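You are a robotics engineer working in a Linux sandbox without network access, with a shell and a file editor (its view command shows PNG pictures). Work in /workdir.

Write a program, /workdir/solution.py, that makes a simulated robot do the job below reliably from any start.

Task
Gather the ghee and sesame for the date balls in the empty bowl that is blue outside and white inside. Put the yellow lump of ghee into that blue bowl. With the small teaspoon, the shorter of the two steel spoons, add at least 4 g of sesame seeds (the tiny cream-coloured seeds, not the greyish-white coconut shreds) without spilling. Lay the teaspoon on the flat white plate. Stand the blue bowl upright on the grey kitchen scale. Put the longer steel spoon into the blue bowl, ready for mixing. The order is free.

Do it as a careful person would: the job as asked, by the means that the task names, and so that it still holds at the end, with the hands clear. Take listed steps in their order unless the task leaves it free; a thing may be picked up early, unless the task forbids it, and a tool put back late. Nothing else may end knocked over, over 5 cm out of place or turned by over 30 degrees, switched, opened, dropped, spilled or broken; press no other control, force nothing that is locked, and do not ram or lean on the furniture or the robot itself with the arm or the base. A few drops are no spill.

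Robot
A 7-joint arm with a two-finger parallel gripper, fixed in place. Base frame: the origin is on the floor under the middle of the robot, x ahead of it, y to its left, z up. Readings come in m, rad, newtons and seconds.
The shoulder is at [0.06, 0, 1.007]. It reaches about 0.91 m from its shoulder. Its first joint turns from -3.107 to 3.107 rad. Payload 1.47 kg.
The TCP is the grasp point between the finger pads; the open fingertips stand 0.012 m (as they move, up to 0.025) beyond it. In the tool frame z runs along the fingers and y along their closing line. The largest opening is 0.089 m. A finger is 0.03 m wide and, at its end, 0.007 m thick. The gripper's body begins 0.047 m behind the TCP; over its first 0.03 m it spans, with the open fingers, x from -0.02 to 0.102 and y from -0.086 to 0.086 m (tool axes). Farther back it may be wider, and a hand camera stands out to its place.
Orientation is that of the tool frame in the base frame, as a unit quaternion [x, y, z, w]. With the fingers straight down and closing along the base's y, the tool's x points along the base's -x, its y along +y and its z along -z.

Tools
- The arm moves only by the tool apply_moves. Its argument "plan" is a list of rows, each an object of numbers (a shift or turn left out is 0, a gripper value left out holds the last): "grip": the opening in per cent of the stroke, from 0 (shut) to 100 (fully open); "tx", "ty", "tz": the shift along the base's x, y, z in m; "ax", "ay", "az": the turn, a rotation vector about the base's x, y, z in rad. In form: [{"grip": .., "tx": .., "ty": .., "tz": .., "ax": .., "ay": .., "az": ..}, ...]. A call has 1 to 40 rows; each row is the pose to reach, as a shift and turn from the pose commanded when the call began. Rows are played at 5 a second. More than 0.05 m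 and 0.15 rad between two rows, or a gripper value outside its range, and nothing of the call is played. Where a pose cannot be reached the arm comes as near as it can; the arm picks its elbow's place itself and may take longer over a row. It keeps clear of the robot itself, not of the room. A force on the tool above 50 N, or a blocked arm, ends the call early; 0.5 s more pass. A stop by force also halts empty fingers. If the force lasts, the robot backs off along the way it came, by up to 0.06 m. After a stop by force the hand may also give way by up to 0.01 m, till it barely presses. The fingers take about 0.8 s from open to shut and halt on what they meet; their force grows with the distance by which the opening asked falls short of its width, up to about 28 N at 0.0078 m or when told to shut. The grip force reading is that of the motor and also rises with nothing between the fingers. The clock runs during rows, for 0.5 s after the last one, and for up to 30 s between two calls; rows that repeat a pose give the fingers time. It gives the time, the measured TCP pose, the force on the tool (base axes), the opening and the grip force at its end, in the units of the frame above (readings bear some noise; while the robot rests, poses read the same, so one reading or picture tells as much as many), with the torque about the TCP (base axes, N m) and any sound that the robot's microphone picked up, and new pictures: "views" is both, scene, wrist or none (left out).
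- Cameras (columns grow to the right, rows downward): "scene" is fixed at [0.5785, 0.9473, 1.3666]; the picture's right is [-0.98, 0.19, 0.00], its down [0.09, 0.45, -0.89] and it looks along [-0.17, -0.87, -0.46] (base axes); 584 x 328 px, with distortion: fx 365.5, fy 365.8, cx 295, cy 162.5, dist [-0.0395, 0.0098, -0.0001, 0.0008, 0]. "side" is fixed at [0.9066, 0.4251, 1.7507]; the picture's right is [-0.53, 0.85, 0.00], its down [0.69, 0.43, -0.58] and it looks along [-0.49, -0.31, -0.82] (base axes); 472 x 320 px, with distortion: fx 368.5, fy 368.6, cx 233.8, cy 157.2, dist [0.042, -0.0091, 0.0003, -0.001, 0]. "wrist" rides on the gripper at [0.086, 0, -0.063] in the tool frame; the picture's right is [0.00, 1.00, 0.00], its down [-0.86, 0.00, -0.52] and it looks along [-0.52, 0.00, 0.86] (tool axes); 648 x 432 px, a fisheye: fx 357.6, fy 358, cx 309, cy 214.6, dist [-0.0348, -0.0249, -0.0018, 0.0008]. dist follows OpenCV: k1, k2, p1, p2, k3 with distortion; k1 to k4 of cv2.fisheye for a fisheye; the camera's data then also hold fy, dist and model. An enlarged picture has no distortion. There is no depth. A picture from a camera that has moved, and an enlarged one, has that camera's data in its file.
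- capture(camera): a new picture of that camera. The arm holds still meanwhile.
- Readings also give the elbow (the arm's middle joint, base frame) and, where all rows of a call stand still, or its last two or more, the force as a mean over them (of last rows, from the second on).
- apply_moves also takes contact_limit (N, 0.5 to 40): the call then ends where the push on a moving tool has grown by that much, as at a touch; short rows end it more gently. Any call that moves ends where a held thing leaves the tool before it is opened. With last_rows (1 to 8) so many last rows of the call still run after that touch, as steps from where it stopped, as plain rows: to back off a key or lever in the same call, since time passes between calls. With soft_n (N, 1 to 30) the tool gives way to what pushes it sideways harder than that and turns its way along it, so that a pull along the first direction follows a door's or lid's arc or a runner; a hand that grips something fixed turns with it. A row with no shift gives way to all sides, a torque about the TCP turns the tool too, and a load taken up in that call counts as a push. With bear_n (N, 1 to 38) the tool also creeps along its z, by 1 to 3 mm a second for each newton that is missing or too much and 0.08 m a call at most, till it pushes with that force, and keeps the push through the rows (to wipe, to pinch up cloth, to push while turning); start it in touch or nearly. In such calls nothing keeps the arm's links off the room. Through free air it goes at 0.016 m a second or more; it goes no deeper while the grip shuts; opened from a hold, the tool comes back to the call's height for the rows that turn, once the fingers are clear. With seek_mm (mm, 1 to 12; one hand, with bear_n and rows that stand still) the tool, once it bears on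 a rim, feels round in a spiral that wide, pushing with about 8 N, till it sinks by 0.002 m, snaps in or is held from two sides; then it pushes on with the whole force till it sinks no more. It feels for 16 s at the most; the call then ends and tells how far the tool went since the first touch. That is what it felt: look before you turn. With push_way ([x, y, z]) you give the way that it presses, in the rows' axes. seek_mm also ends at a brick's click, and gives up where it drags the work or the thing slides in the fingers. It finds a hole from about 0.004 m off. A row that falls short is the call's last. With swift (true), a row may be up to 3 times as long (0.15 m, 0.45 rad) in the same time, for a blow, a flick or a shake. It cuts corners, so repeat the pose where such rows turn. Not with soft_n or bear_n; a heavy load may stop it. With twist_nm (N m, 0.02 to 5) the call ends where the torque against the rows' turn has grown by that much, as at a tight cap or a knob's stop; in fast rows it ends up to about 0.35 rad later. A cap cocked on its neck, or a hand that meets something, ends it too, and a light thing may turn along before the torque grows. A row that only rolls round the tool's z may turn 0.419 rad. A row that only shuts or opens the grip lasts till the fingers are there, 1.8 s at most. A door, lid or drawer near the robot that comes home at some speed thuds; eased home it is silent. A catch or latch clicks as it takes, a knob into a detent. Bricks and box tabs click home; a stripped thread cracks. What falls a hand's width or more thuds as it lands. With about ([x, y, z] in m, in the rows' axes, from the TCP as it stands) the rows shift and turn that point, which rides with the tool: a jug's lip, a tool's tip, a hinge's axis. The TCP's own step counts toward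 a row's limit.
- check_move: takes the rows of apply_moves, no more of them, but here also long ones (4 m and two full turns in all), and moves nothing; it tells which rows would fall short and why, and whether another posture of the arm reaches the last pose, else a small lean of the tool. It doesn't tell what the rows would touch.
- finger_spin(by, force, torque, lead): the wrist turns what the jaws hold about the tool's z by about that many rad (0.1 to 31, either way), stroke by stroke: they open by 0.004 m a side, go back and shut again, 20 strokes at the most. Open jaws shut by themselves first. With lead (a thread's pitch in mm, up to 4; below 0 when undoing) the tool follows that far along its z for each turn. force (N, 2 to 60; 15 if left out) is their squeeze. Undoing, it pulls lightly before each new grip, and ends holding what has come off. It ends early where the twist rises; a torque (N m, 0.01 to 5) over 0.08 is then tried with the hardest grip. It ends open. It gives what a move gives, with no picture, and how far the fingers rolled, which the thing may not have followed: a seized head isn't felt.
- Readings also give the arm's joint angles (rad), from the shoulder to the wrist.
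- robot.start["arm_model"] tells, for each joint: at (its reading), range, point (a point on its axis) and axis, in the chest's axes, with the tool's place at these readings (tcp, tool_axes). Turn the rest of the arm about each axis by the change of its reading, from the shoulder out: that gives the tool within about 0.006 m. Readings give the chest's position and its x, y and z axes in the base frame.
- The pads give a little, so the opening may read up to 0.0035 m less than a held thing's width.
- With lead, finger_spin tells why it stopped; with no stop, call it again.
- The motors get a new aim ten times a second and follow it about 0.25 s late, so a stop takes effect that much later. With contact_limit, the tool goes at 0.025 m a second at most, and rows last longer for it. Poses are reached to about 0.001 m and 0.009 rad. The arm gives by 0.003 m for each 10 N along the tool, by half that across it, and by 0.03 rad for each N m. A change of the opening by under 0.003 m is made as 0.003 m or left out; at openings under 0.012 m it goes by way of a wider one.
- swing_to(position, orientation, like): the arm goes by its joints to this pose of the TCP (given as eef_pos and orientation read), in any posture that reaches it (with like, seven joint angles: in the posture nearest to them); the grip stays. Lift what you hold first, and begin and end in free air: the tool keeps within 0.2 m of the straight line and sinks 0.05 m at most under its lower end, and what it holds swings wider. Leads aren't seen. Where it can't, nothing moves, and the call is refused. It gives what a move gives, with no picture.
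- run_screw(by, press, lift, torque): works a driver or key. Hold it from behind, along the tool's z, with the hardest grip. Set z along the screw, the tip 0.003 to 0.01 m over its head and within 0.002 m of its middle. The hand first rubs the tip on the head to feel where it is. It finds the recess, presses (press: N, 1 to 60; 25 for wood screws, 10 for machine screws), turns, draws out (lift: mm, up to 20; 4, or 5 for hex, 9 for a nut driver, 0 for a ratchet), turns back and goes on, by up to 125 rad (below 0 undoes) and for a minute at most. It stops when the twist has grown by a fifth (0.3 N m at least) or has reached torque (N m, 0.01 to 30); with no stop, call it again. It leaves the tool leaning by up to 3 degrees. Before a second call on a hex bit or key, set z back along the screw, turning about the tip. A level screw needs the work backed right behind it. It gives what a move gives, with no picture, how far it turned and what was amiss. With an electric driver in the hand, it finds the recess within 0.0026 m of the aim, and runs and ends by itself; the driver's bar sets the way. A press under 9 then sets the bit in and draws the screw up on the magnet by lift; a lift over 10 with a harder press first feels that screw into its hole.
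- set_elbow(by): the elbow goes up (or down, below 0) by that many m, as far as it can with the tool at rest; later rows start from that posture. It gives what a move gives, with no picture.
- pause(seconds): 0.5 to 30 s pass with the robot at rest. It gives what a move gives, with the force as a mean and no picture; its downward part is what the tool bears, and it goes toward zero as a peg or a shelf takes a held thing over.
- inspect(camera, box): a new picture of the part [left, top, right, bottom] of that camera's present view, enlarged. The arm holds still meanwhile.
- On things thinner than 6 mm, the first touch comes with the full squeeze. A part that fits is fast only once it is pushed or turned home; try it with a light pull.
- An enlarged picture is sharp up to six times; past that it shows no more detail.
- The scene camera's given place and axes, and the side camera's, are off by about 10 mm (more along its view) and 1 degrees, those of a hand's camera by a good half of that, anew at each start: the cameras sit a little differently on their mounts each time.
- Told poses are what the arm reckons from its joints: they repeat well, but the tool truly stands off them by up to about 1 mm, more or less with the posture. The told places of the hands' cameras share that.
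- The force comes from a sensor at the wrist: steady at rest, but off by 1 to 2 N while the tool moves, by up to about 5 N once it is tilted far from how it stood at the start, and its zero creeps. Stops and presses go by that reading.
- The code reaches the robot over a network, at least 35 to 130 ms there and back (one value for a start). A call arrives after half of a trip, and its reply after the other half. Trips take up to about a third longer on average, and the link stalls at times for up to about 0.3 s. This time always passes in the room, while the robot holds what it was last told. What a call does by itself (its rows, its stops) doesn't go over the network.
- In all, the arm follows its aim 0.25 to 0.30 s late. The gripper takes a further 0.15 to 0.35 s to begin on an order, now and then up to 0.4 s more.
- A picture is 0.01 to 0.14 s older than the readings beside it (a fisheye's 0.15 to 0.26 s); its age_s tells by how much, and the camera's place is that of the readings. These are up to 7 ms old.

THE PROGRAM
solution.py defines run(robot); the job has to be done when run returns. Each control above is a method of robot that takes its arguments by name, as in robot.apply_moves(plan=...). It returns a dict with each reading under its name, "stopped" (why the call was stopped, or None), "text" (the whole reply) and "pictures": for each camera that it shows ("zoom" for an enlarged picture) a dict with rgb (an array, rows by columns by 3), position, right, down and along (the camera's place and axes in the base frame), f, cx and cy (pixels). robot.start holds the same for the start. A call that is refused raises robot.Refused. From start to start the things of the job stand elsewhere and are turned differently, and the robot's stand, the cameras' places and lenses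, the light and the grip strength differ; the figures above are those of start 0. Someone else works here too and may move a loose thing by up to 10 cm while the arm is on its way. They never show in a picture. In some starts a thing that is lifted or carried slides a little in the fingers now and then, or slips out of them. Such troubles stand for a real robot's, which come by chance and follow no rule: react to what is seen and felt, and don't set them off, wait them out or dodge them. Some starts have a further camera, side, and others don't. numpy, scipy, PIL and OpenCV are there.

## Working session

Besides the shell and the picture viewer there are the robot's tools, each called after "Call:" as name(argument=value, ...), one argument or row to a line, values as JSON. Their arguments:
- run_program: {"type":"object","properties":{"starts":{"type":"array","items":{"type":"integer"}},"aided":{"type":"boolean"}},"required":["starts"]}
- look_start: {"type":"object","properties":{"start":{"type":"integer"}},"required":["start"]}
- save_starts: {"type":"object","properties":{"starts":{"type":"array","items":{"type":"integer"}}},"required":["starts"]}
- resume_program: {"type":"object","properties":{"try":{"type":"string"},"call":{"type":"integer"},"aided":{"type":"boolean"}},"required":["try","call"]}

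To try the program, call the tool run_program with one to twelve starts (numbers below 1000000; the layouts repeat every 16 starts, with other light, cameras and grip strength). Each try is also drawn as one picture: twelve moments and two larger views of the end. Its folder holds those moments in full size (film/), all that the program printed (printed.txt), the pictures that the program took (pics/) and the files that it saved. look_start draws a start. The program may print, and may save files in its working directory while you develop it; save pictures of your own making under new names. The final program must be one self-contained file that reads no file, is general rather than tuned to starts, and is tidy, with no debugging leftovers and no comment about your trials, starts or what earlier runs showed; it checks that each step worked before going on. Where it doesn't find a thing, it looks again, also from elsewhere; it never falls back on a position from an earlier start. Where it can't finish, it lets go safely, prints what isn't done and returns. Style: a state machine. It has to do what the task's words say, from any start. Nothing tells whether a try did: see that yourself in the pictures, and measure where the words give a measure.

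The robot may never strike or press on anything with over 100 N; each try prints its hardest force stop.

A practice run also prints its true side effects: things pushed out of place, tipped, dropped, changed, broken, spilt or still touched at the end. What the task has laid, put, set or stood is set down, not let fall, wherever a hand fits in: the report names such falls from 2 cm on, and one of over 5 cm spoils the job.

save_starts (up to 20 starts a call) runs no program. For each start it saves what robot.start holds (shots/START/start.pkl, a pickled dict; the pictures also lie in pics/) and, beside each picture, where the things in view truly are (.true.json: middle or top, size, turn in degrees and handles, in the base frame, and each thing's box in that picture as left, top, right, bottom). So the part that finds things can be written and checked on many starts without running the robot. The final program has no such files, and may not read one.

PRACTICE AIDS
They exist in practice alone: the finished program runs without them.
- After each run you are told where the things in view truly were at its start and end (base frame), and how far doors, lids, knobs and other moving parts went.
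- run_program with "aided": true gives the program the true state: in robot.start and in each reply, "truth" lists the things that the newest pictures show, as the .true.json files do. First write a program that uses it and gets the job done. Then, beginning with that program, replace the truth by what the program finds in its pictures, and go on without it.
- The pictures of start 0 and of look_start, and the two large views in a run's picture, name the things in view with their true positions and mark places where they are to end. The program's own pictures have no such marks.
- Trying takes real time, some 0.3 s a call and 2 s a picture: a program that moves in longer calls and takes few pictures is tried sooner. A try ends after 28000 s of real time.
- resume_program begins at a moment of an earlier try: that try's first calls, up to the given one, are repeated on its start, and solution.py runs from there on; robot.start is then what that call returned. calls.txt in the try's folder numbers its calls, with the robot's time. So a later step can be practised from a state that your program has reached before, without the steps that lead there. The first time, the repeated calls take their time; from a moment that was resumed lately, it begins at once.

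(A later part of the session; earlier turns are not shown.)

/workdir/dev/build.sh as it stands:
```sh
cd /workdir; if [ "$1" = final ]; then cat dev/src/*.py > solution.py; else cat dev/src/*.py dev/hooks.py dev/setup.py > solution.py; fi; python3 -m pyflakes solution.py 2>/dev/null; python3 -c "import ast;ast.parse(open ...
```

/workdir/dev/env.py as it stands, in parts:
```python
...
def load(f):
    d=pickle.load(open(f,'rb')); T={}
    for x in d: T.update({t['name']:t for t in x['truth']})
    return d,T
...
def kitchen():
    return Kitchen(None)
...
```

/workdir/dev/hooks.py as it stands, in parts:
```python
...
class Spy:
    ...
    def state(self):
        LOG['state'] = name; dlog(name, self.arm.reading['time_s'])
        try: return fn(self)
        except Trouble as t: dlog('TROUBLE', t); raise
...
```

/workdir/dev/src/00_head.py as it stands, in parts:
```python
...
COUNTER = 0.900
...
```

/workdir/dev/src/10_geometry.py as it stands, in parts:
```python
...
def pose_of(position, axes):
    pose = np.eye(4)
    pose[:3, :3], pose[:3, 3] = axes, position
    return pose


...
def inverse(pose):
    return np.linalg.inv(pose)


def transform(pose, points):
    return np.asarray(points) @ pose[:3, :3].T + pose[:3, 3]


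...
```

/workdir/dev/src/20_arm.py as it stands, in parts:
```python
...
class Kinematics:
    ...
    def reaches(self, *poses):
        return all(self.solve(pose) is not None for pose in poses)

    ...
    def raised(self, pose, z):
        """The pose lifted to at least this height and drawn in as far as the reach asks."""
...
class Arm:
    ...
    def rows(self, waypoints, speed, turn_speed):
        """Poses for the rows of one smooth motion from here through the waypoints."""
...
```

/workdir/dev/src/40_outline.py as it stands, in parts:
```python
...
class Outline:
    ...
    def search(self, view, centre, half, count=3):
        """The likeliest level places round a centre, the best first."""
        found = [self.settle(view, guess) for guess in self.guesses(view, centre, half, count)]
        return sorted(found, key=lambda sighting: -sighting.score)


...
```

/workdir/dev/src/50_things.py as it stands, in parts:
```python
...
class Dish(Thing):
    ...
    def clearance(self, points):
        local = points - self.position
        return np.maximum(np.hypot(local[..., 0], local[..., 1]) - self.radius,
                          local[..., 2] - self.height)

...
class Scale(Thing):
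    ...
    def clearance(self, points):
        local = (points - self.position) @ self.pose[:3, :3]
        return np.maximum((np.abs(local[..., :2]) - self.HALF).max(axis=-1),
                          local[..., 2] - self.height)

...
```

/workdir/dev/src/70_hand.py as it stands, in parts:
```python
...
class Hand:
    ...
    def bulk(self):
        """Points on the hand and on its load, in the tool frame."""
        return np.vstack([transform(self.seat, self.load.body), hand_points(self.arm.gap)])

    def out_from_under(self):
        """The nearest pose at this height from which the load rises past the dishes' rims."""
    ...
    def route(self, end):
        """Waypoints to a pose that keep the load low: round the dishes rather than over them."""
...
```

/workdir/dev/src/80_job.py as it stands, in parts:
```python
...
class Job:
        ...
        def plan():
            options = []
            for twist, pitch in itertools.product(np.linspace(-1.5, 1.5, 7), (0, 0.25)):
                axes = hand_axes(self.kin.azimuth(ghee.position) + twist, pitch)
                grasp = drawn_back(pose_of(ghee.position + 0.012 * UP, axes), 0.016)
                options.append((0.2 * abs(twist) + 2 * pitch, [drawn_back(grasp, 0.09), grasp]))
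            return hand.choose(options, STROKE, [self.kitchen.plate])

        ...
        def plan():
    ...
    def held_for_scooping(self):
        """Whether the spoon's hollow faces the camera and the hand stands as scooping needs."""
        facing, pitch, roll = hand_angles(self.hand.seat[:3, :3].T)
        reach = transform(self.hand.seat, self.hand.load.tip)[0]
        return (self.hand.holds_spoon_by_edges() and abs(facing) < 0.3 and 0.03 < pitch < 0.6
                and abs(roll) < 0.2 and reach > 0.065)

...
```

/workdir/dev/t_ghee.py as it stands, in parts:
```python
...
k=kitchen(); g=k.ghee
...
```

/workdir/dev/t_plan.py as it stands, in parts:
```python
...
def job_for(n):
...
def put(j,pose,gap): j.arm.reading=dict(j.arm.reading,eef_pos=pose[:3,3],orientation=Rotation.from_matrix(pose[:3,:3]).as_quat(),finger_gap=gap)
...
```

```bash
cd /workdir; cat dev/src/80_job.py
```

```text
# ---------------------------------------------------------------- the job

GHEE = "the ghee in the blue bowl"
SESAME = "the sesame in the blue bowl"
TEASPOON = "the teaspoon on the plate"
BOWL = "the blue bowl on the scale"
LONG_SPOON = "the long spoon in the blue bowl"


class Job:
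    """The state machine. A state is a method that does one step and returns the next state."""

    TRIES = 8
    SEEDS_WANTED = 5.5
    HEAPED_SPOONFUL = 4.0
    PINCH_GAP = 0.022

    # Places of the teaspoon's tip: along its heading from the bowl's middle, height over the
    # bowl's foot, and the spoon's dip and roll in degrees.
    DIP = ((0.024, 0.078, -4, 0), (-0.018, 0.062, 40, 0), (-0.018, 0.046, 40, 0))
    DIG = ((0.002, 0.026, 38, 0), (0.018, 0.022, 30, 0), (0.028, 0.030, 22, 0),
           (0.028, 0.042, 13, 0), (0.024, 0.060, 3, 0))
    SHED = ((0.020, 0.066, 10, 0), (0.020, 0.076, 0, 8), (0.020, 0.076, 0, -8), (0.020, 0.085, -6, 0))
    POUR = ((0.015, 0.105, -6, 0), (0.020, 0.058, 35, 0), (0.000, 0.062, 65, 0))

    def __init__(self, robot):
        self.robot = robot
        self.arm = Arm(robot)
        self.kin = self.arm.kin
        self.eye = Eye(self.arm)
        self.kitchen = Kitchen(self.eye)
        self.hand = Hand(self.arm, self.eye, self.kitchen)
        self.goals = {GHEE: self.take_ghee, SESAME: self.take_teaspoon,
                      TEASPOON: self.take_teaspoon, BOWL: self.take_bowl,
                      LONG_SPOON: self.take_long_spoon}
        self.goal, self.done, self.tries, self.troubles = None, set(), Counter(), []
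        self.seeds_poured, self.scoops = 0.0, 0

    def run(self):
        state = self.survey
        while state:
            try:
                state = state()
            except (Trouble, self.robot.Refused) as trouble:
                print(f"Trouble in {state.__name__}: {trouble}")
                self.troubles.append(state)
                if state == self.give_up:
                    break
                state = self.give_up if self.troubles[-3:] == [self.recover] * 3 else self.recover
        missing = [goal for goal in self.goals if goal not in self.done]
        print("Not done: " + "; ".join(missing) if missing else "The job is done.")

    # -------- choosing and recovering

    def survey(self):
        self.kitchen.survey()
        return self.choose

    def choose(self):
        for goal, state in self.goals.items():
            if goal not in self.done and self.tries[goal] < self.TRIES:
                self.goal = goal
                self.tries[goal] += 1
                return state
        return self.review

    def achieve(self):
        self.done.add(self.goal)
        return self.choose

    def review(self):
        """Look once more at what has been set down; what no longer holds is done again."""
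        for goal, holds in ((TEASPOON, self.teaspoon_on_plate), (BOWL, self.bowl_on_scale),
                            (LONG_SPOON, self.long_spoon_in_bowl)):
            if goal in self.done:
                self.done.remove(goal)
                if not holds():
                    return self.choose
                self.done.add(goal)
        return self.withdraw

    def recover(self):
        """With the load still in hand try the step again, else put it back and start afresh."""
        hand, failed = self.hand, self.troubles[-1]
        if not hand.holds_load():
            lost, below = hand.load, hand.load and at_height(hand.load_pose[:3, 3], COUNTER)
            hand.come_free()
            if lost:
                lost.pose = None
                self.kitchen.seek(lost, below)
            return self.choose
        self.arm.move(self.kin.raised(self.arm.pose, self.arm.position[2] + 0.03), speed=0.06)
        carrying = (self.put_ghee, self.scoop, self.pour, self.lay_teaspoon, self.put_bowl,
                    self.put_long_spoon)
        if failed in carrying and self.troubles.count(failed) % 3 and self.kitchen.knows_places():
            return failed
        if hand.seeds and self.kitchen.sesame.pose is not None:
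            self.tip_into(self.kitchen.sesame)
        hand.put_back()
        return self.choose

    def give_up(self):
        if self.hand.holds_load():
            self.hand.put_down_here()
        return self.withdraw()

    def withdraw(self):
        self.arm.travel(self.kin.raised(self.arm.pose, COUNTER + 0.3))

    def known(self, *things):
        for thing in things:
            if thing.pose is None:
                self.kitchen.seek(thing)

    # -------- the ghee

    def take_ghee(self):
        ghee, hand = self.kitchen.ghee, self.hand
        self.known(self.kitchen.bowl, ghee)
        if self.kitchen.holds(self.kitchen.bowl, ghee, 0.045):
            return self.achieve

        def plan():
            options = []
            for twist, pitch in itertools.product(np.linspace(-1.5, 1.5, 7), (0, 0.25)):
                axes = hand_axes(self.kin.azimuth(ghee.position) + twist, pitch)
                grasp = drawn_back(pose_of(ghee.position + 0.012 * UP, axes), 0.016)
                options.append((0.2 * abs(twist) + 2 * pitch, [drawn_back(grasp, 0.09), grasp]))
            return hand.choose(options, STROKE, [self.kitchen.plate])

        hand.reach_in(hand.approach(ghee, plan), 0.08)
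        for gap in np.arange(0.0666, 0.025, -0.0032):
            self.arm.grip(gap)
            if self.arm.squeeze > 2.7:
                break
        else:
            raise Trouble("the fingers found no ghee")
        hand.take(ghee)
        if not hand.holds_load():
            raise Trouble("the ghee did not come up")
        return self.put_ghee

    def put_ghee(self):
        bowl, ghee, hand = self.kitchen.bowl, self.kitchen.ghee, self.hand

        def plan():
            options = []
            for twist in np.linspace(-1.5, 1.5, 7):
                facing = self.kin.azimuth(bowl.position) + twist
                place = bowl.position + 0.016 * heading(facing) + (bowl.floor + 0.003) * UP
                down = hand.facing(facing, place)
                options.append((abs(twist), [shifted(down, (bowl.height + 0.014) * UP), down]))
            return hand.choose(options, self.arm.gap, [bowl])

        hand.set_down(hand.bring(bowl, plan)[-1], force=2.0)
        hand.let_go()
        if not self.kitchen.rests_on(ghee, bowl, 0.045):
            raise Trouble("the ghee is not in the bowl")
        return self.achieve

    # -------- the spoons

    def spoon_grasps(self, spoon):
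        """Pinches of a spoon's handle: whether the camera is on the side of its head, the hand's
        pitch against the spoon, a price for straying from the best pinch, and the poses.

        A spoon may rest rolled to one side. The hand rolls half as far: square enough not to
        turn it over, level enough for both fingertips to reach the handle. A spoon that stands
        on its edge is taken by its faces.
        """
        yaw, dip, roll = angles_of(spoon.pose[:3, :3])
        roll, points = wrap(4 * roll) / 4, hand_points(self.PINCH_GAP)
        for head_side, pitch, skew, slide in itertools.product(
                (True, False), (0, 0.15, -0.15, 0.3, -0.3, 0.42, -0.42),
                (0, 0.12, -0.12, 0.25, -0.25), (0, -0.12, 0.12, 0.24)):
            point = transform(spoon.pose, spoon.spine(spoon.grip_share + slide))
            axes = attitude(yaw, dip, roll / 2 + skew) @ hand_axes(math.pi * (not head_side), pitch)
            grasp = drawn_back(pose_of(point, axes), finger_reach(self.PINCH_GAP) - 0.010)
            hand = transform(grasp, points)
            short = max(np.max(self.kitchen.surface(hand) - hand[:, 2]) - 0.002, 0)
            if short < 0.009:
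                grasp = drawn_back(grasp, short)
                price = 6 * abs(skew) + 8 * abs(slide) + 200 * max(short - 0.004, 0)
                yield head_side, pitch, price, [drawn_back(grasp, 0.08), grasp]

    def take_spoon(self, spoon, rate, usable=bool):
        """Pinch and lift a spoon; `rate` prices the side and the pitch of the hand."""
        hand = self.hand

        def plan():
            options = [(price + rate(head_side, pitch), poses)
                       for head_side, pitch, price, poses in self.spoon_grasps(spoon)]
            return hand.choose(options, self.PINCH_GAP, self.kitchen.dishes_under(spoon), usable)

        hand.reach_in(hand.approach(spoon, plan), self.PINCH_GAP, slack=0.007)
        self.arm.grip(0)
        if not 0.0015 < self.arm.gap < 0.016:
            raise Trouble(f"the fingers missed the {spoon.name}")
        hand.take(spoon)
        if abs(spoon.pose[2, 1]) > 0.7 and hand.holds_load():
            return
        if not hand.holds_spoon_by_edges() or not hand.track_spoon(self.eye.look()):
            raise Trouble(f"the {spoon.name} does not sit well between the fingers")

    def take_teaspoon(self):
        self.known(self.kitchen.sesame, self.kitchen.bowl, self.kitchen.plate)
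        self.take_spoon(self.kitchen.teaspoon, lambda head_side, pitch:
                        abs(pitch - 0.15) + 0.9 * (not head_side or pitch < 0.1))
        for bowl in (self.kitchen.sesame, self.kitchen.bowl):
            if bowl in self.kitchen.dishes_under(self.kitchen.teaspoon):
                self.hand.seeds = True
                self.tip_into(bowl)
        ready = self.goal == SESAME and self.held_for_scooping()
        return self.scoop if ready else self.lay_teaspoon

    def held_for_scooping(self):
        """Whether the spoon's hollow faces the camera and the hand stands as scooping needs."""
        facing, pitch, roll = hand_angles(self.hand.seat[:3, :3].T)
        reach = transform(self.hand.seat, self.hand.load.tip)[0]
        return (self.hand.holds_spoon_by_edges() and abs(facing) < 0.3 and 0.03 < pitch < 0.6
                and abs(roll) < 0.2 and reach > 0.065)

    def spoon_path(self, centre, yaw, lean, places):
        """The tool's poses that take the tip of the held spoon through these places."""
        poses = []
        for along, height, dip, roll in places:
            axes = attitude(yaw, 0, lean) @ attitude(0, *np.radians([dip, roll]))
            tip = centre + along * heading(yaw) + height * UP
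            poses.append(self.hand.holding_at(pose_of(tip - axes @ self.hand.load.tip, axes)))
        return poses

    def scooping_path(self):
        """Scoops run across the line from the robot, each in a lane of its own."""
        sesame, options = self.kitchen.sesame, []
        lane = (0.0, -0.011, 0.011)[self.scoops % 3]
        for side, twist, lean in itertools.product((-1, 1), (1.5, 1.3, 1.7, 1.1), np.arange(0, 0.33, 0.08)):
            yaw = self.kin.azimuth(sesame.position) + side * twist
            centre = sesame.position + lane * heading(yaw + math.pi / 2)
            path = self.spoon_path(centre, yaw, -side * lean, self.DIP + self.DIG + self.SHED)
            turn = abs(wrap(yaw - bearing(self.hand.load_pose[:3, 0])))
            options.append((0.15 * turn + 0.4 * abs(twist - 1.5) + 3 * lean, path))
        return self.hand.choose(options, self.arm.gap, [sesame])

    def scoop(self):
        path = self.hand.bring(self.kitchen.sesame, self.scooping_path)
        if not self.hand.seeds and not self.held_for_scooping():
            return self.lay_teaspoon
        dip, dig, shed = path[:len(self.DIP)], path[len(self.DIP):-len(self.SHED)], path[-len(self.SHED):]
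        self.scoops, self.hand.seeds = self.scoops + 1, True
        self.arm.move(*dip, speed=0.07, turn_speed=0.5)
        if self.arm.feel(*dig, force=9.0, speed=0.02):
            raise Trouble("the teaspoon met something hard")
        for pose in shed:
            self.arm.move(pose, speed=0.06, turn_speed=0.4)
        return self.pour

    def tip_into(self, bowl):
        """Carry the teaspoon level to a bowl and empty it. Returns views from before and after."""
        hand = self.hand
        yaw, lean = bearing(hand.load_pose[:3, 0]), math.asin(hand.load_pose[2, 1])

        def plan():
            centre = bowl.position - 0.6 * self.kitchen.ghee_offset(bowl)
            return hand.choose([(abs(turn), self.spoon_path(centre, yaw + turn, lean, self.POUR))
                                for turn in np.linspace(-0.9, 0.9, 7)], self.arm.gap, [bowl])

        over = plan()[0]
        self.arm.move(self.kin.raised(self.arm.pose, over[2, 3]), over, speed=0.06, turn_speed=0.25)
        before = hand.check_target(bowl)
        path = plan()
        self.arm.move(*path, speed=0.04, turn_speed=0.4)
        self.arm.move(*path[1::-1], speed=0.1)
        hand.seeds = False
        return before, hand.look_past_load()

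    def pour(self):
        """The share of the hollow that the seeds covered gives a low estimate of their grams."""
        views = self.tip_into(self.kitchen.bowl)
        loaded, bare = (self.hand.load.tones(view, view.hand @ self.hand.seat) for view in views)
        covered = np.mean(loaded > 1.25 * bare + 10)
        if covered < 0.35:
            return self.lay_teaspoon
        self.seeds_poured += self.HEAPED_SPOONFUL * covered ** 2
        if self.seeds_poured < self.SEEDS_WANTED:
            return self.scoop
        self.done.add(SESAME)
        self.goal = TEASPOON
        return self.lay_teaspoon

    def lay_teaspoon(self):
        """Lay it across the line from the robot: from there it can be taken for scooping, too."""
        plate, hand = self.kitchen.plate, self.hand

        def plan():
            options = []
            for twist, roll in itertools.product(np.linspace(-2.4, 2.4, 13), (0, 0.3, -0.3, 0.8, -0.8)):
                axes = attitude(self.kin.azimuth(plate.position) + twist, 0, roll)
                down = hand.holding_at(pose_of(plate.position + (plate.floor + 0.001) * UP, axes))
                lean = math.acos(-down[2, 2])
                turn = pose_error(down, self.arm.pose)[1]
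                options.append((abs(abs(twist) - 1.6) + 0.1 * turn + 2 * abs(roll) + 10 * max(lean - 0.55, 0),
                                [shifted(down, 0.04 * UP), down]))
            return hand.choose(options, self.arm.gap, [plate])

        hand.set_down(hand.bring(plate, plan)[-1], force=2.5)
        hand.let_go()
        if not self.teaspoon_on_plate():
            raise Trouble("the teaspoon is not on the plate")
        return self.achieve if self.goal == TEASPOON else self.choose

    def teaspoon_on_plate(self):
        return self.kitchen.rests_on(self.kitchen.teaspoon, self.kitchen.plate, 0.035)

    # -------- the bowl

    def take_bowl(self):
        bowl, hand = self.kitchen.bowl, self.hand
        self.known(self.kitchen.scale)

        def plan():
            options = []
            for swing, side in itertools.product(np.linspace(-2, 2, 11), (1, -1)):
                spoke = self.kin.azimuth(bowl.position) + math.pi + swing
                rim = bowl.position + (bowl.radius - 0.0015) * heading(spoke) + bowl.height * UP
                grasp = drawn_back(pose_of(rim, hand_axes(spoke + side * math.pi / 2, 0, 0.31 * side)), -0.004)
                options.append((abs(swing) + 0.1 * side, [drawn_back(grasp, 0.085), grasp]))
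            return hand.choose(options, 0.03, [bowl])

        hand.reach_in(hand.approach(bowl, plan), 0.03)
        unloaded = self.arm.reading["ft_force"][2]
        self.arm.grip(0)
        if not 0.003 < self.arm.gap < 0.022:
            raise Trouble("the fingers missed the bowl's rim")
        hand.take(bowl)
        if self.arm.reading["ft_force"][2] > unloaded - 1.2:
            raise Trouble("the bowl did not come up")
        return self.put_bowl

    def put_bowl(self):
        bowl, scale, hand = self.kitchen.bowl, self.kitchen.scale, self.hand

        def plan():
            pan, options = transform(scale.pose, scale.PAN), []
            spoke = bearing(self.arm.position - hand.load_pose[:3, 3])
            for swing in np.linspace(-1, 1, 9):
                turn = self.kin.azimuth(pan) + math.pi + swing - spoke
                down = hand.holding_at(pose_of(pan, attitude(bearing(hand.load_pose[:3, 0]) + turn)))
                options.append((abs(swing), [shifted(down, 0.025 * UP), down]))
            return hand.choose(options, self.arm.gap, [bowl, scale])

        hand.set_down(hand.bring(scale, plan)[-1], force=3.0)
        hand.let_go()
        if not self.bowl_on_scale():
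            raise Trouble("the bowl is not on the middle of the scale")
        self.kitchen.ghee.pose = bowl.pose
        self.kitchen.spot(self.kitchen.ghee, self.eye.look(), 0.05)
        return self.achieve

    def bowl_on_scale(self):
        return self.kitchen.rests_on(self.kitchen.bowl, self.kitchen.scale, 0.04)

    # -------- the long spoon

    def mixing_places(self, seat):
        """Ways to lean the long spoon in the bowl, its tip low on one side, its handle over the rim."""
        bowl, spoon, options = self.kitchen.bowl, self.kitchen.long_spoon, []
        for swing, roll in itertools.product(np.linspace(-2.0, 2.0, 11), (0, 0.25, -0.25)):
            yaw = self.kin.azimuth(bowl.position) + math.pi + swing
            axes = attitude(yaw, spoon.LEAN, roll)
            tip = bowl.position + 0.04 * heading(yaw) + 0.018 * UP
            down = pose_of(tip - axes @ spoon.tip, axes) @ inverse(seat)
            if transform(down, HAND_UNDERSIDE)[:, 2].min() > bowl.position[2] + bowl.height + 0.012:
                on_ghee = self.kitchen.ghee_offset(bowl) @ heading(yaw)
                cost = 0.2 * abs(swing) + 2 * abs(roll) + 30 * on_ghee
                options.append((cost, [shifted(down, 0.08 * UP), down]))
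        return options

    def take_long_spoon(self):
        spoon = self.kitchen.long_spoon
        self.known(self.kitchen.bowl)
        if self.tries[LONG_SPOON] > 1 and self.long_spoon_in_bowl():
            return self.achieve

        def leads_into_bowl(poses):
            places = self.mixing_places(inverse(poses[-1]) @ spoon.pose)
            return any(self.kin.reaches(*place) for _, place in places)

        self.take_spoon(spoon, lambda head_side, pitch: abs(pitch) + 0.3 * head_side, leads_into_bowl)
        return self.put_long_spoon

    def put_long_spoon(self):
        bowl, hand = self.kitchen.bowl, self.hand
        down = hand.bring(bowl, lambda: hand.choose(self.mixing_places(hand.seat), self.arm.gap, [bowl]))[-1]
        hand.set_down(down, force=2.0, overshoot=0.004)
        hand.let_go(0.012)
        if not self.long_spoon_in_bowl():
            raise Trouble("the long spoon does not lean in the bowl")
        return self.achieve

    def long_spoon_in_bowl(self):
        return self.kitchen.leans_in(self.kitchen.long_spoon, self.kitchen.bowl)


def run(robot):
    Job(robot).run()
```

```bash
cd /workdir; cat dev/hooks.py dev/setup.py; echo -----; cat dev/env.py; echo -----; cat dev/t_plan.py; echo -----; cat dev/exp_head.py; echo ----; cat dev/t_route.py; cat dev/lg.sh; ls dev runs | head -150
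```

```text
# ---- development hooks (not part of the final program)
import pickle, traceback, time
LOG = dict(views=[], state='', truth={})
NAMES = {'plate': 'side plate', 'blue bowl': 'cereal bowl', 'scale': 'kitchen scale', 'ghee': 'ghee lump', 'sesame': 'sesame bowl', 'teaspoon': 'teaspoon', 'long spoon': 'spoon'}
def dlog(*a):
    with open('log.txt', 'a') as f: print(*a, file=f)
def f3(v): return np.round(np.asarray(v, float), 3).tolist()
class Spy:
    def __init__(s, robot): s.r = robot; s.start = robot.start; s.Refused = robot.Refused; s.job = None
    def __getattr__(s, name):
        def call(**kw):
            rep = getattr(s.r, name)(**kw)
            if 'truth' in rep and rep.get('pictures'): LOG['truth'] = {t['name']: t for t in rep['truth']}
            if name in ('capture', 'inspect'):
                j = s.job; pic = list(rep['pictures'].values())[0]
                LOG['views'].append(dict(tag=LOG['state'], kind=name, pic=pic, truth=rep.get('truth'), pose=j.arm.pose, gap=j.arm.gap, mount=j.eye.mount, cast=j.eye.cast,
                                         load=j.hand.load and j.hand.load.name, seat=j.hand.seat))
                dlog('   pic', len(LOG['views']) - 1, name)
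            else:
                dlog('  ', name, len(kw.get('plan', [])), 't', rep['time_s'], 'p', f3(rep['eef_pos']), 'F', rep['ft_force'], 'gap', rep['finger_gap'], 'gf', rep['grip_force'], 'q7', rep['joint angles'][6], 'q3', rep['joint angles'][2], (rep['stopped'] or '')[:90])
            return rep
        return call
def versus(name, pose, lift=0):
    t = LOG['truth'].get(NAMES.get(name))
    if not t: return ''
    c = np.array(t['centre']); mid = transform(pose, [0, 0, lift])
    return f"err {f3(mid - c)} yaw {math.degrees(bearing(pose[:3, 0])):.0f}/{t.get('yaw')} tilt {math.degrees(math.acos(min(1, pose[2, 2]))):.0f}/{t.get('tilt')}"
MID = {'plate': .01, 'blue bowl': .034, 'scale': .009, 'ghee': .014, 'sesame': .025, 'teaspoon': .007, 'long spoon': .009}
_sight = Kitchen.sight
def sight(self, thing, view, point, half):
    s = _sight(self, thing, view, point, half)
    if s or half < 0.25: dlog('   sight', thing.name, s and (round(s.score, 2), f3(s.pose[:3, 3])), versus(thing.name, s.pose, MID[thing.name]) if s else '')
    return s
Kitchen.sight = sight
_track = Hand.track_spoon
def track(self, view):
    old = self.seat; ok = _track(self, view)
    d = inverse(old) @ self.seat
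    dlog('   track', ok, round(float(self.load.held_outline.score([view], self.load_pose)), 2), 'moved', f3(transform(d, self.load.spine(self.load.grip_share)) - self.load.spine(self.load.grip_share)), f3(rotation_vector(d[:3, :3])), 'angles', f3(hand_angles(self.seat[:3, :3].T)), versus(self.load.name, self.load_pose, MID[self.load.name]))
    return ok
Hand.track_spoon = track
def _state(name):
    fn = getattr(Job, name)
    def state(self):
        LOG['state'] = name; dlog(name, self.arm.reading['time_s'])
        try: return fn(self)
        except Trouble as t: dlog('TROUBLE', t); raise
    state.__name__ = name; setattr(Job, name, state)
for _n in [n for n in vars(Job) if n.startswith(('take_', 'put_', 'lay_')) and n != 'take_spoon' or n in ('survey', 'scoop', 'pour', 'recover', 'withdraw', 'review')]: _state(_n)
def zoom_at(job, points, pad=6):
    v = job.eye.look(); p = v.project(points); lo, hi = p.min(0) - pad, p.max(0) + pad
    c, r = (lo + hi) / 2, (hi - lo).max() / 2
    return job.robot.inspect(camera='wrist', box=[int(max(0, c[0] - r)), int(max(0, c[1] - r)), int(min(648, c[0] + r)), int(min(432, c[1] + r))])
def read_scale(job):
    k = job.kitchen; LOG['state'] = 'final'
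    for tw in (1.0, -1.0): job.eye.look_from_above(k.bowl.position + .03 * UP, 0.27, tw)
    LOG['state'] = 'display'
    P = transform(k.scale.pose, [-0.085, 0, 0.018])
    job.eye.look_from_above(P - 0.03 * k.scale.pose[:3, 0], 0.3)
    rep = zoom_at(job, P + ring(0.045, 0)); cv2.imwrite('display.png', cv2.resize(rep['pictures']['zoom']['rgb'][:, :, ::-1], (160, 160), interpolation=cv2.INTER_AREA))
def run(robot):
    spy = Spy(robot); job = spy.job = Job(spy)
    try:
        setup(job); job.run()
        pass
    except Exception: print(traceback.format_exc())
    pickle.dump(LOG['views'], open('views.pkl', 'wb'))
    print('tries', list(job.tries.values()), 'scoops', job.scoops, 'seeds', round(job.seeds_poured, 1), LOG.get('cov'), 't', job.arm.reading['time_s'])
def setup(job):
    w = job.tip_into
    def tip(bowl):
        views = w(bowl); a, b = (job.hand.load.tones(v, v.hand @ job.hand.seat) for v in views); c = round(float(np.mean(a > 1.25 * b + 10)), 2)
        dlog('   covered', c); LOG.setdefault('cov', []).append(c)
        return views
    job.tip_into = tip
-----
import glob,pickle,time,sys,os
exec(''.join(open(f).read() for f in sorted(glob.glob('/workdir/dev/src/*.py'))))
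np.set_printoptions(precision=4,suppress=True,linewidth=170)
RUNS=sorted(glob.glob('/workdir/runs/01[01]_start*/data.pkl'))
def load(f):
    d=pickle.load(open(f,'rb')); T={}
    for x in d: T.update({t['name']:t for t in x['truth']})
    return d,T
def views_of(d,mount=np.eye(4)): return [View(x['pic'],x['pose'],x['gap'],mount) for x in d]
def cal(f):
    c=f.replace('data.pkl','mount.npy')
    if not os.path.exists(c):
        d,T=load(f); np.save(c,calibrate(views_of(d[:4])))
    return np.load(c)
def u8(a): return np.clip(a,0,255).astype(np.uint8)[:,:,::-1].copy()
def tile(ims,cols):
    h=max(i.shape[0] for i in ims); w=max(i.shape[1] for i in ims)
    ims=[np.pad(i,((0,h-i.shape[0]),(0,w-i.shape[1]),(0,0))) for i in ims]; ims+=[ims[0]*0]*(-len(ims)%cols)
    return np.vstack([np.hstack(ims[i:i+cols]) for i in range(0,len(ims),cols)])
def draw(im,v,o,pose,col=(0,255,0),s=1):
    for p in v.project(transform(pose,o.points)): cv2.circle(im,tuple(np.rint((p+.5)*s-.5).astype(int)),1 if s>1 else 0,col,-1)
    return im
def loadv(run):
    D=pickle.load(open(glob.glob(f'/workdir/runs/{run}*/views.pkl')[0],'rb'))
    for x in D:
        x['view']=View(x['pic'],x['pose'],x['gap'],x['mount'],x['cast']); x['T']={t['name']:t for t in x['truth'] or []}
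    return D
def kitchen():
    return Kitchen(None)
def thing_of(k,name): return {t.name:t for t in (k.plate,k.bowl,k.scale,k.ghee,k.sesame,k.teaspoon,k.long_spoon)}[name]
-----
exec(open('/workdir/dev/env.py').read())
import json
def job_for(n):
    class R: start=pickle.load(open(f'/workdir/shots/{n}/start.pkl','rb')); Refused=KeyError
    j=Job(R); k=j.kitchen; T={}
    for f in glob.glob(f'/workdir/shots/{n}/pics/*.true.json'):
        d=json.load(open(f)); T.update({t['name']:t for t in (d if isinstance(d,list) else d.get('things',d))})
    P=lambda n,z:pose_of(at_height(T[n]['centre'],T[n]['centre'][2]-z),attitude(math.radians((T[n].get('yaw') or 0)+90*('scale' in n))))
    for t,n,z in ((k.plate,'side plate',.01),(k.bowl,'cereal bowl',.034),(k.scale,'kitchen scale',.009),(k.sesame,'sesame bowl',.025),(k.ghee,'ghee lump',.014),(k.teaspoon,'teaspoon',.007),(k.long_spoon,'spoon',.009)):
        if n in T: t.pose=P(n,z)
    if k.sesame.pose is not None: k.other_bowls=[SmallBowl('o',pose_of(k.sesame.position+d,np.eye(3))) for d in ([-.077,.087,0],[-.057,.2,0],[.113,-.03,0],[.035,.273,0])]
    return j
def put(j,pose,gap): j.arm.reading=dict(j.arm.reading,eef_pos=pose[:3,3],orientation=Rotation.from_matrix(pose[:3,:3]).as_quat(),finger_gap=gap)
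if __name__=='__main__' and len(sys.argv)>1:
  for n in range(16):
    j=job_for(n); k=j.kitchen; h=j.hand; sp=k.teaspoon
    if k.sesame.pose is None: print(n,'no sesame'); continue
    sp.pose=pose_of(k.plate.position+.005*UP,attitude(j.kin.azimuth(k.plate.position)+1.6))
    g=[p for hs,pitch,price,p in j.spoon_grasps(sp) if hs and pitch==.15 and price==0][0][-1]; put(j,g,.0075); h.load=sp; h.seat=inverse(g)@sp.pose; out=[]; base=k.sesame.pose
    for d in (0,.04,.07,.1):
        k.sesame.pose=shifted(base,d*heading(j.kin.azimuth(base[:3,3])-1.0))
        try: p=j.scooping_path(); L=p[0]@h.seat; out.append((round(wrap(bearing(L[:3,0])-j.kin.azimuth(k.sesame.position)),1),round(math.asin(L[2,1]),2),round(float(min(k.clearance(transform(q,hand_points(.0075)),[k.sesame]) for q in p)),3)))
        except Trouble: out.append(None)
    print(n,round(apart(base[:3,3],j.kin.shoulder),3),out)
-----
def resumed(robot, run, i, start):
    spy = Spy(robot); spy.start = pickle.load(open(f'/workdir/shots/{start}/start.pkl', 'rb')); job = spy.job = Job(spy); job.arm.reading = robot.start
    D = pickle.load(open(f'/workdir/runs/{run}/views.pkl', 'rb')); x = D[i]; k = job.kitchen; T = {}
    for y in D[:i + 1]: T.update({t['name']: t for t in y['truth'] or []})
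    job.eye.mount, job.eye.cast = x['mount'], x['cast']
    P = lambda n, z: pose_of(at_height(T[n]['centre'], T[n]['centre'][2] - z), attitude(math.radians((T[n].get('yaw') or 0) + 90 * ('scale' in n))))
    for t in (k.plate, k.bowl, k.scale, k.sesame, k.ghee, k.teaspoon, k.long_spoon):
        if NAMES[t.name] in T: t.pose = P(NAMES[t.name], MID[t.name])
    k.other_bowls = [SmallBowl('o', pose_of(k.sesame.position + d, np.eye(3))) for d in ([-.077, .087, 0], [-.057, .2, 0], [.113, -.03, 0], [.035, .273, 0])]
    if x['load']: job.hand.load = {t.name: t for t in (k.bowl, k.ghee, k.teaspoon, k.long_spoon)}[x['load']]; job.hand.seat = x['seat']
    return job
----
exec(open('/workdir/dev/env.py').read())
class R: 
    start=pickle.load(open('/workdir/shots/0/start.pkl','rb')); Refused=KeyError
def job_at(D,i):
    j=Job(R); k=j.kitchen; T={}
    for x in D[:i+1]: T.update(x['T'])
    P=lambda n,z:pose_of(at_height(T[n]['centre'],T[n]['centre'][2]-z),attitude(math.radians((T[n].get('yaw') or 0)+90*('scale' in n))))
    k.plate.pose=P('side plate',.01); k.bowl.pose=P('cereal bowl',.034); k.scale.pose=P('kitchen scale',.009); k.sesame.pose=P('sesame bowl',.025); k.ghee.pose=P('ghee lump',.014)
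    s=k.sesame.position; k.other_bowls=[SmallBowl('o',pose_of(s+d,np.eye(3))) for d in ([-.077,.087,0],[-.057,.2,0],[.113,-.03,0],[.035,.273,0])]
    x=D[i]; j.arm.reading=dict(R.start,eef_pos=x['pose'][:3,3],orientation=Rotation.from_matrix(x['pose'][:3,:3]).as_quat(),finger_gap=x['gap'])
    if x['load']: j.hand.load=thing_of(k,x['load']); j.hand.seat=x['seat']
    return j
if __name__=='__main__' and len(sys.argv)>2:
    D=loadv(sys.argv[1]); j=job_at(D,int(sys.argv[2])); h=j.hand; k=j.kitchen
    end=h.choose(j.mixing_places(h.seat),j.arm.gap,[k.bowl])[0]; w=h.route(end,[k.bowl])
    for p in w: print(p[:3,3],hand_angles(p[:3,:3]))
    for p in j.arm.rows(w,.12,.5)[-16:]:
        b=transform(p@h.seat,h.load.body); print(p[:3,3],round(b[:,2].min(),3),round(k.bowl.clearance(b).min(),4))
grep -v "apply_moves\|swing_to" /workdir/runs/$1*/log.txt | awk '/^   pic/{p=$2; next} {print (p!=""? "["p"]":"") $0; p=""}' | sed 's/np.float[0-9]*//g' | cut -c1-${4:-190} | sed -n "$2,$3p"
dev:
bowls.pkl
build.sh
collect.py
e1.py
e2.py
e3.py
e4.py
ed.py
env.py
exp_a.py
exp_head.py
exp_scoop.py
hooks.py
lg.sh
lib0.py
mk_bowls.py
mkset.py
mont.py
setup.py
show.py
src
src_v1
src_v2
src_v3
src_v4
t2.py
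t3.py
t4.py
t5.py
t6.py
t_bowls.py
t_bowls2.py
t_cal.py
t_cov.py
t_cov2.py
t_cover.py
t_cream.py
t_disp.py
t_ev.py
t_exp.py
t_find.py
t_fp.py
t_fp2.py
t_fp3.py
t_ghee.py
t_lean.py
t_mask.py
t_plan.py
t_rim.py
t_roll.py
t_route.py
t_search.py
t_ses.py
t_shape.py
t_track.py
t_track2.py
t_z.py

runs:
002_start0
003_start4
004_start20
004_start36
004_start4
004_start52
005_start4
006_start20
007_start20
007_start21
007_start24
007_start27
008_start21
009_start21
010_start100
010_start101
010_start102
011_start104
011_start105
011_start106
011_start107
011_start108
011_start109
011_start110
011_start111
011_start112
011_start113
011_start114
012_start107
013_start107
014_start105
014_start107
014_start114
014_start20
015_start105
015_start108
015_start109
015_start111
015_start112
015_start114
016_start105
016_start106
016_start109
016_start110
016_start113
016_start114
018_start105
019_start105
019_start110
019_start114
019_start115
019_start117
019_start119
020_start119
021_start119
022_start117
```

```bash
cd /workdir; cat > dev/t_all.py <<'E'
import sys; argv=sys.argv; sys.argv=sys.argv[:1]
exec(open('/workdir/dev/t_plan.py').read())
class Got(Exception): pass
def grab(j,state):
    def ap(thing,plan): raise Got(plan())
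    j.hand.approach=ap; j.known=lambda *a:None
    try: state()
    except Got as g: return g.args[0]
def goal(j,state):
    def br(t,plan): raise Got(plan())
    j.hand.bring=br
    try: state()
    except Got as g: return g.args[0]
def carry(j,thing,grasp,gap,state):
    h=j.hand; h.load=thing; h.seat=inverse(grasp)@thing.pose; put(j,grasp,gap); o=h.out_from_under(); put(j,j.kin.raised(o,o[2,3]+.028),gap)
    end=goal(j,state); t=time.time(); w=h.route(end[0]); t=time.time()-t; rows=j.arm.rows(w,.12,.5)
    low=np.array([transform(p@h.seat,thing.body)[:,2].min()-COUNTER for p in rows]); b=h.bulk()
    cl=min(j.kitchen.clearance(transform(p,b),[thing]) for p in rows)
    return f"{thing.name[:4]} n{len(rows)} hi{(low>.05).sum()} max{low.max():.3f} cl{cl:.3f} ok{int(j.kin.reaches(*rows))} {t:.1f}s",end
for n in map(int,argv[1:]) if argv[1:] else range(16):
    j=job_for(n); k=j.kitchen; out=[]
    if k.sesame.pose is None: k.sesame.pose=pose_of([.66,.2,.9],np.eye(3))
    try:
        if k.ghee.pose is not None:
            s,e=carry(j,k.ghee,grab(j,j.take_ghee)[-1],.05,j.put_ghee); out.append(s)
        k.ghee.pose=k.bowl.pose
        t=time.time(); g=grab(j,j.take_teaspoon)[-1]; out.append(f'{time.time()-t:.1f}s')
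        s,e=carry(j,k.teaspoon,g,.0075,j.lay_teaspoon); out.append(s); k.teaspoon.pose=e[-1]@j.hand.seat
        g=grab(j,j.take_teaspoon)[-1]
        s,e=carry(j,k.teaspoon,g,.0075,j.scoop); out.append(s+f' sc{int(j.held_for_scooping())}')
        s,e=carry(j,k.bowl,grab(j,j.take_bowl)[-1],.008,j.put_bowl); out.append(s); k.bowl.pose=e[-1]@j.hand.seat; k.ghee.pose=k.bowl.pose
        if k.long_spoon.pose is not None:
            s,e=carry(j,k.long_spoon,grab(j,j.take_long_spoon)[-1],.008,j.put_long_spoon); out.append(s)
    except Trouble as t: out.append('TROUBLE '+str(t))
    print(n,' | '.join(out),flush=True)
E
nproc; for s in "0 1 2 3" "4 5 6 7" "8 9 10 11" "12 13 14 15"; do OMP_NUM_THREADS=1 python dev/t_all.py $s > /tmp/o_${s// /}.txt 2>&1 & done; wait; cat /tmp/o_0123.txt /tmp/o_4567.txt /tmp/o_891011.txt /tmp/o_12131415.txt
```

```text
2
Traceback (most recent call last):
  File "/workdir/dev/t_all.py", line 31, in <module>
    s,e=carry(j,k.bowl,grab(j,j.take_bowl)[-1],.008,j.put_bowl); out.append(s); k.bowl.pose=e[-1]@j.hand.seat; k.ghee.pose=k.bowl.pose
        ~~~~~^^^^^^^^^^^^^^^^^^^^^^^^^^^^^^^^^^^^^^^^^^^^^^^^^^
  File "/workdir/dev/t_all.py", line 16, in carry
    end=goal(j,state); t=time.time(); w=h.route(end[0]); t=time.time()-t; rows=j.arm.rows(w,.12,.5)
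  File "/workdir/dev/t_all.py", line 12, in goal
    try: state()
         ~~~~~^^
  File "<string>", line 1652, in put_bowl
  File "/workdir/dev/t_all.py", line 10, in br
    def br(t,plan): raise Got(plan())
                              ~~~~^^
  File "<string>", line 1644, in plan
  File "<string>", line 95, in transform
TypeError: 'NoneType' object is not subscriptable
Traceback (most recent call last):
  File "/workdir/dev/t_all.py", line 31, in <module>
    s,e=carry(j,k.bowl,grab(j,j.take_bowl)[-1],.008,j.put_bowl); out.append(s); k.bowl.pose=e[-1]@j.hand.seat; k.ghee.pose=k.bowl.pose
        ~~~~~^^^^^^^^^^^^^^^^^^^^^^^^^^^^^^^^^^^^^^^^^^^^^^^^^^
  File "/workdir/dev/t_all.py", line 16, in carry
    end=goal(j,state); t=time.time(); w=h.route(end[0]); t=time.time()-t; rows=j.arm.rows(w,.12,.5)
  File "/workdir/dev/t_all.py", line 12, in goal
    try: state()
         ~~~~~^^
  File "<string>", line 1652, in put_bowl
  File "/workdir/dev/t_all.py", line 10, in br
    def br(t,plan): raise Got(plan())
                              ~~~~^^
  File "<string>", line 1644, in plan
  File "<string>", line 95, in transform
TypeError: 'NoneType' object is not subscriptable
Traceback (most recent call last):
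  File "/workdir/dev/t_all.py", line 31, in <module>
    s,e=carry(j,k.bowl,grab(j,j.take_bowl)[-1],.008,j.put_bowl); out.append(s); k.bowl.pose=e[-1]@j.hand.seat; k.ghee.pose=k.bowl.pose
        ~~~~~^^^^^^^^^^^^^^^^^^^^^^^^^^^^^^^^^^^^^^^^^^^^^^^^^^
  File "/workdir/dev/t_all.py", line 16, in carry
    end=goal(j,state); t=time.time(); w=h.route(end[0]); t=time.time()-t; rows=j.arm.rows(w,.12,.5)
  File "/workdir/dev/t_all.py", line 12, in goal
    try: state()
         ~~~~~^^
  File "<string>", line 1652, in put_bowl
  File "/workdir/dev/t_all.py", line 10, in br
    def br(t,plan): raise Got(plan())
                              ~~~~^^
  File "<string>", line 1644, in plan
  File "<string>", line 95, in transform
TypeError: 'NoneType' object is not subscriptable
Traceback (most recent call last):
  File "/workdir/dev/t_all.py", line 31, in <module>
    s,e=carry(j,k.bowl,grab(j,j.take_bowl)[-1],.008,j.put_bowl); out.append(s); k.bowl.pose=e[-1]@j.hand.seat; k.ghee.pose=k.bowl.pose
        ~~~~~^^^^^^^^^^^^^^^^^^^^^^^^^^^^^^^^^^^^^^^^^^^^^^^^^^
  File "/workdir/dev/t_all.py", line 16, in carry
    end=goal(j,state); t=time.time(); w=h.route(end[0]); t=time.time()-t; rows=j.arm.rows(w,.12,.5)
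  File "/workdir/dev/t_all.py", line 12, in goal
    try: state()
         ~~~~~^^
  File "<string>", line 1652, in put_bowl
  File "/workdir/dev/t_all.py", line 10, in br
    def br(t,plan): raise Got(plan())
                              ~~~~^^
  File "<string>", line 1644, in plan
  File "<string>", line 95, in transform
TypeError: 'NoneType' object is not subscriptable
```

```bash
cd /workdir; python - <<'E'
import json,glob
T={}
for f in glob.glob('/workdir/shots/0/pics/*.true.json'):
    d=json.load(open(f)); T.update({t['name']:t for t in (d if isinstance(d,list) else d.get('things',d))})
for n,t in T.items(): print(n,t.get('centre'),t.get('yaw'))
E
sed -i 's|    if k.sesame.pose is None: k.sesame.pose=pose_of(\[.66,.2,.9\],np.eye(3))|&\n    if k.scale.pose is None: k.scale.pose=pose_of([.39,.58,.9],attitude(0.8)); out.append("*")|' dev/t_all.py
for s in "0 1 2 3 4 5 6 7" "8 9 10 11 12 13 14 15"; do OMP_NUM_THREADS=1 python dev/t_all.py $s > /tmp/o_${s:0:1}.txt 2>&1 & done; wait; cat /tmp/o_0.txt /tmp/o_8.txt
```

```text
ghee lump [0.319, 0.248, 0.919] None
cereal bowl [0.461, 0.067, 0.934] 84.0
teaspoon [0.549, 0.397, 0.907] -139.0
sesame bowl [0.688, 0.143, 0.925] -45.0
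side plate [0.318, 0.248, 0.91] -45.0
kitchen scale pan None -41.0
spoon [0.622, -0.14, 0.909] -145.0
0 * | ghee n20 hi10 max0.094 cl0.021 ok1 0.1s | 0.1s | teas n19 hi0 max0.048 cl0.019 ok1 0.1s | teas n22 hi12 max0.079 cl0.012 ok1 0.1s sc1 | blue n24 hi0 max0.046 cl0.022 ok1 0.1s | long n38 hi14 max0.120 cl0.024 ok1 0.1s
1 * | ghee n21 hi9 max0.094 cl0.021 ok1 0.1s | 0.1s | teas n17 hi0 max0.048 cl0.024 ok1 0.1s | teas n21 hi12 max0.078 cl0.012 ok1 0.1s sc1 | blue n22 hi0 max0.044 cl0.021 ok1 0.1s | long n40 hi15 max0.120 cl0.019 ok1 0.1s
2 * | ghee n19 hi9 max0.094 cl0.021 ok1 0.1s | 0.1s | teas n19 hi0 max0.048 cl0.020 ok1 0.1s | teas n27 hi21 max0.078 cl0.012 ok1 0.1s sc1 | blue n22 hi0 max0.044 cl0.019 ok1 0.1s | long n31 hi12 max0.120 cl0.018 ok1 0.1s
3 * | ghee n20 hi9 max0.094 cl0.018 ok1 0.1s | 0.1s | teas n16 hi0 max0.048 cl0.024 ok1 0.1s | teas n21 hi12 max0.079 cl0.012 ok1 0.1s sc1 | blue n22 hi0 max0.046 cl0.025 ok1 0.1s | long n36 hi13 max0.120 cl0.026 ok1 0.1s
4 * | ghee n19 hi9 max0.094 cl0.021 ok1 0.1s | 0.1s | teas n18 hi0 max0.048 cl0.024 ok1 0.1s | teas n27 hi20 max0.078 cl0.012 ok1 0.1s sc1 | blue n20 hi0 max0.044 cl0.023 ok1 0.1s | long n33 hi13 max0.120 cl0.017 ok1 0.1s
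5 * | ghee n19 hi8 max0.094 cl0.021 ok1 0.1s | 0.1s | teas n15 hi0 max0.048 cl0.020 ok1 0.1s | teas n27 hi20 max0.078 cl0.012 ok1 0.1s sc1 | blue n20 hi0 max0.046 cl0.025 ok1 0.1s | long n34 hi12 max0.116 cl0.022 ok1 0.1s
6 * | ghee n20 hi9 max0.094 cl0.021 ok1 0.1s | TROUBLE the place is out of reach
7 * | ghee n20 hi9 max0.094 cl0.021 ok1 0.1s | 0.1s | teas n17 hi0 max0.048 cl0.024 ok1 0.1s | teas n22 hi8 max0.079 cl0.012 ok1 0.1s sc1 | blue n20 hi0 max0.044 cl0.021 ok1 0.1s | long n33 hi14 max0.120 cl0.018 ok1 0.1s
8 * | ghee n20 hi9 max0.094 cl0.019 ok1 0.1s | TROUBLE the place is out of reach
9 ghee n20 hi9 max0.094 cl0.021 ok1 0.1s | 0.1s | teas n16 hi0 max0.048 cl0.023 ok1 0.1s | teas n21 hi12 max0.078 cl0.012 ok1 0.1s sc1 | blue n23 hi0 max0.044 cl0.020 ok1 0.1s | long n33 hi13 max0.120 cl0.024 ok1 0.1s
10 ghee n22 hi10 max0.094 cl0.021 ok1 0.1s | 0.1s | teas n16 hi0 max0.048 cl0.019 ok1 0.1s | teas n29 hi21 max0.079 cl0.012 ok1 0.1s sc1 | blue n21 hi0 max0.046 cl0.022 ok1 0.1s | long n35 hi21 max0.120 cl0.019 ok1 0.1s
11 * | ghee n23 hi10 max0.094 cl0.021 ok1 0.1s | TROUBLE the place is out of reach
12 * | ghee n20 hi9 max0.094 cl0.021 ok1 0.1s | 0.1s | teas n18 hi0 max0.048 cl0.024 ok1 0.1s | teas n27 hi20 max0.078 cl0.012 ok1 0.1s sc1 | blue n23 hi0 max0.044 cl0.020 ok1 0.1s | long n37 hi13 max0.120 cl0.019 ok1 0.1s
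13 * | ghee n21 hi9 max0.094 cl0.021 ok1 0.1s | 0.1s | teas n19 hi0 max0.048 cl0.024 ok1 0.1s | teas n27 hi21 max0.078 cl0.012 ok1 0.1s sc1 | blue n23 hi0 max0.044 cl0.020 ok1 0.1s | long n38 hi13 max0.120 cl0.026 ok1 0.1s
14 ghee n20 hi9 max0.094 cl0.021 ok1 0.1s | 0.1s | teas n16 hi0 max0.047 cl0.022 ok1 0.1s | teas n28 hi21 max0.079 cl0.012 ok1 0.1s sc1 | blue n20 hi0 max0.044 cl0.020 ok1 0.1s | long n36 hi14 max0.120 cl0.026 ok1 0.1s
15 * | ghee n20 hi9 max0.094 cl0.019 ok1 0.1s | 0.1s | teas n20 hi0 max0.048 cl0.019 ok1 0.1s | teas n28 hi21 max0.079 cl0.012 ok1 0.1s sc1 | blue n20 hi0 max0.044 cl0.023 ok1 0.1s | long n42 hi15 max0.120 cl0.023 ok1 0.1s
```

```bash
cd /workdir; python - <<'E'
import json,glob,pickle,re
L={}
for f in sorted(glob.glob('/workdir/runs/*/views.pkl')+glob.glob('/workdir/runs/*/data.pkl')):
    n=int(re.search(r'start(\d+)',f).group(1))%16
    try: D=pickle.load(open(f,'rb'))
    except Exception as e: continue
    if not isinstance(D,list): continue
    for x in D[:7]:
        for t in (x.get('truth') or []) if isinstance(x,dict) else []:
            L.setdefault(n,{}).setdefault(t['name'],t)
for n in sorted(L): print(n,L[n].get('kitchen scale',{}).get('centre'),L[n].get('kitchen scale',{}).get('yaw'),L[n].get('teaspoon',{}).get('centre'),len(L[n]))
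json.dump(L,open('dev/layouts.json','w'))
E
sed -i "s|^    P=lambda n,z:pose_of(at_height(T\[n\]|    T={**json.load(open('/workdir/dev/layouts.json')).get(str(n%16),{}),**T}\n&|" dev/t_plan.py
OMP_NUM_THREADS=1 python dev/t_all.py 6 8 11 3
```

```text
0 [0.413, 0.513, 0.909] -41.0 [0.549, 0.397, 0.907] 14
1 [0.413, 0.584, 0.909] -41.0 [0.522, 0.478, 0.907] 14
2 [0.413, 0.584, 0.909] -41.0 [0.502, 0.484, 0.907] 15
3 [0.378, 0.548, 0.909] -41.0 [0.479, 0.458, 0.907] 12
4 [0.378, 0.619, 0.909] -41.0 [0.493, 0.512, 0.907] 13
5 [0.378, 0.619, 0.909] -41.0 [0.496, 0.512, 0.907] 15
6 [0.378, 0.619, 0.909] -41.0 [0.479, 0.536, 0.907] 12
7 [0.343, 0.583, 0.909] -41.0 [0.429, 0.439, 0.907] 13
8 [0.378, 0.619, 0.909] -41.0 [0.427, 0.477, 0.907] 13
9 [0.413, 0.584, 0.909] -41.0 [0.534, 0.453, 0.907] 14
10 [0.378, 0.548, 0.909] -41.0 [0.518, 0.482, 0.907] 13
11 [0.378, 0.619, 0.909] -41.0 [0.449, 0.499, 0.907] 14
12 [0.413, 0.513, 0.909] -41.0 [0.532, 0.406, 0.907] 13
13 [0.413, 0.584, 0.909] -41.0 [0.535, 0.461, 0.907] 14
14 [0.343, 0.583, 0.909] -41.0 [0.503, 0.493, 0.907] 12
15 [0.343, 0.583, 0.909] -41.0 [0.44, 0.473, 0.907] 12
6 ghee n20 hi9 max0.094 cl0.021 ok1 0.1s | 0.1s | teas n16 hi0 max0.048 cl0.022 ok1 0.1s | teas n21 hi13 max0.079 cl0.012 ok1 0.1s sc1 | blue n20 hi0 max0.044 cl0.020 ok1 0.1s | long n33 hi14 max0.120 cl0.025 ok1 0.1s
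8 ghee n20 hi9 max0.094 cl0.019 ok1 0.1s | 0.1s | teas n16 hi0 max0.048 cl0.021 ok1 0.1s | teas n27 hi20 max0.078 cl0.012 ok1 0.1s sc1 | blue n22 hi0 max0.044 cl0.018 ok1 0.1s | long n35 hi17 max0.116 cl0.024 ok1 0.1s
11 ghee n23 hi10 max0.094 cl0.021 ok1 0.1s | 0.1s | teas n17 hi0 max0.048 cl0.024 ok1 0.1s | teas n27 hi20 max0.079 cl0.012 ok1 0.1s sc1 | blue n23 hi0 max0.044 cl0.018 ok1 0.1s | long n36 hi20 max0.120 cl0.025 ok1 0.1s
3 ghee n20 hi9 max0.094 cl0.018 ok1 0.1s | 0.1s | teas n16 hi0 max0.048 cl0.024 ok1 0.1s | teas n21 hi12 max0.079 cl0.012 ok1 0.1s sc1 | blue n21 hi0 max0.044 cl0.020 ok1 0.1s | long n34 hi12 max0.120 cl0.017 ok1 0.1s
```

```bash
cd /workdir; cp -r dev/src dev/src_v5; bash dev/build.sh; wc -l solution.py
```

```text
1783 solution.py
```

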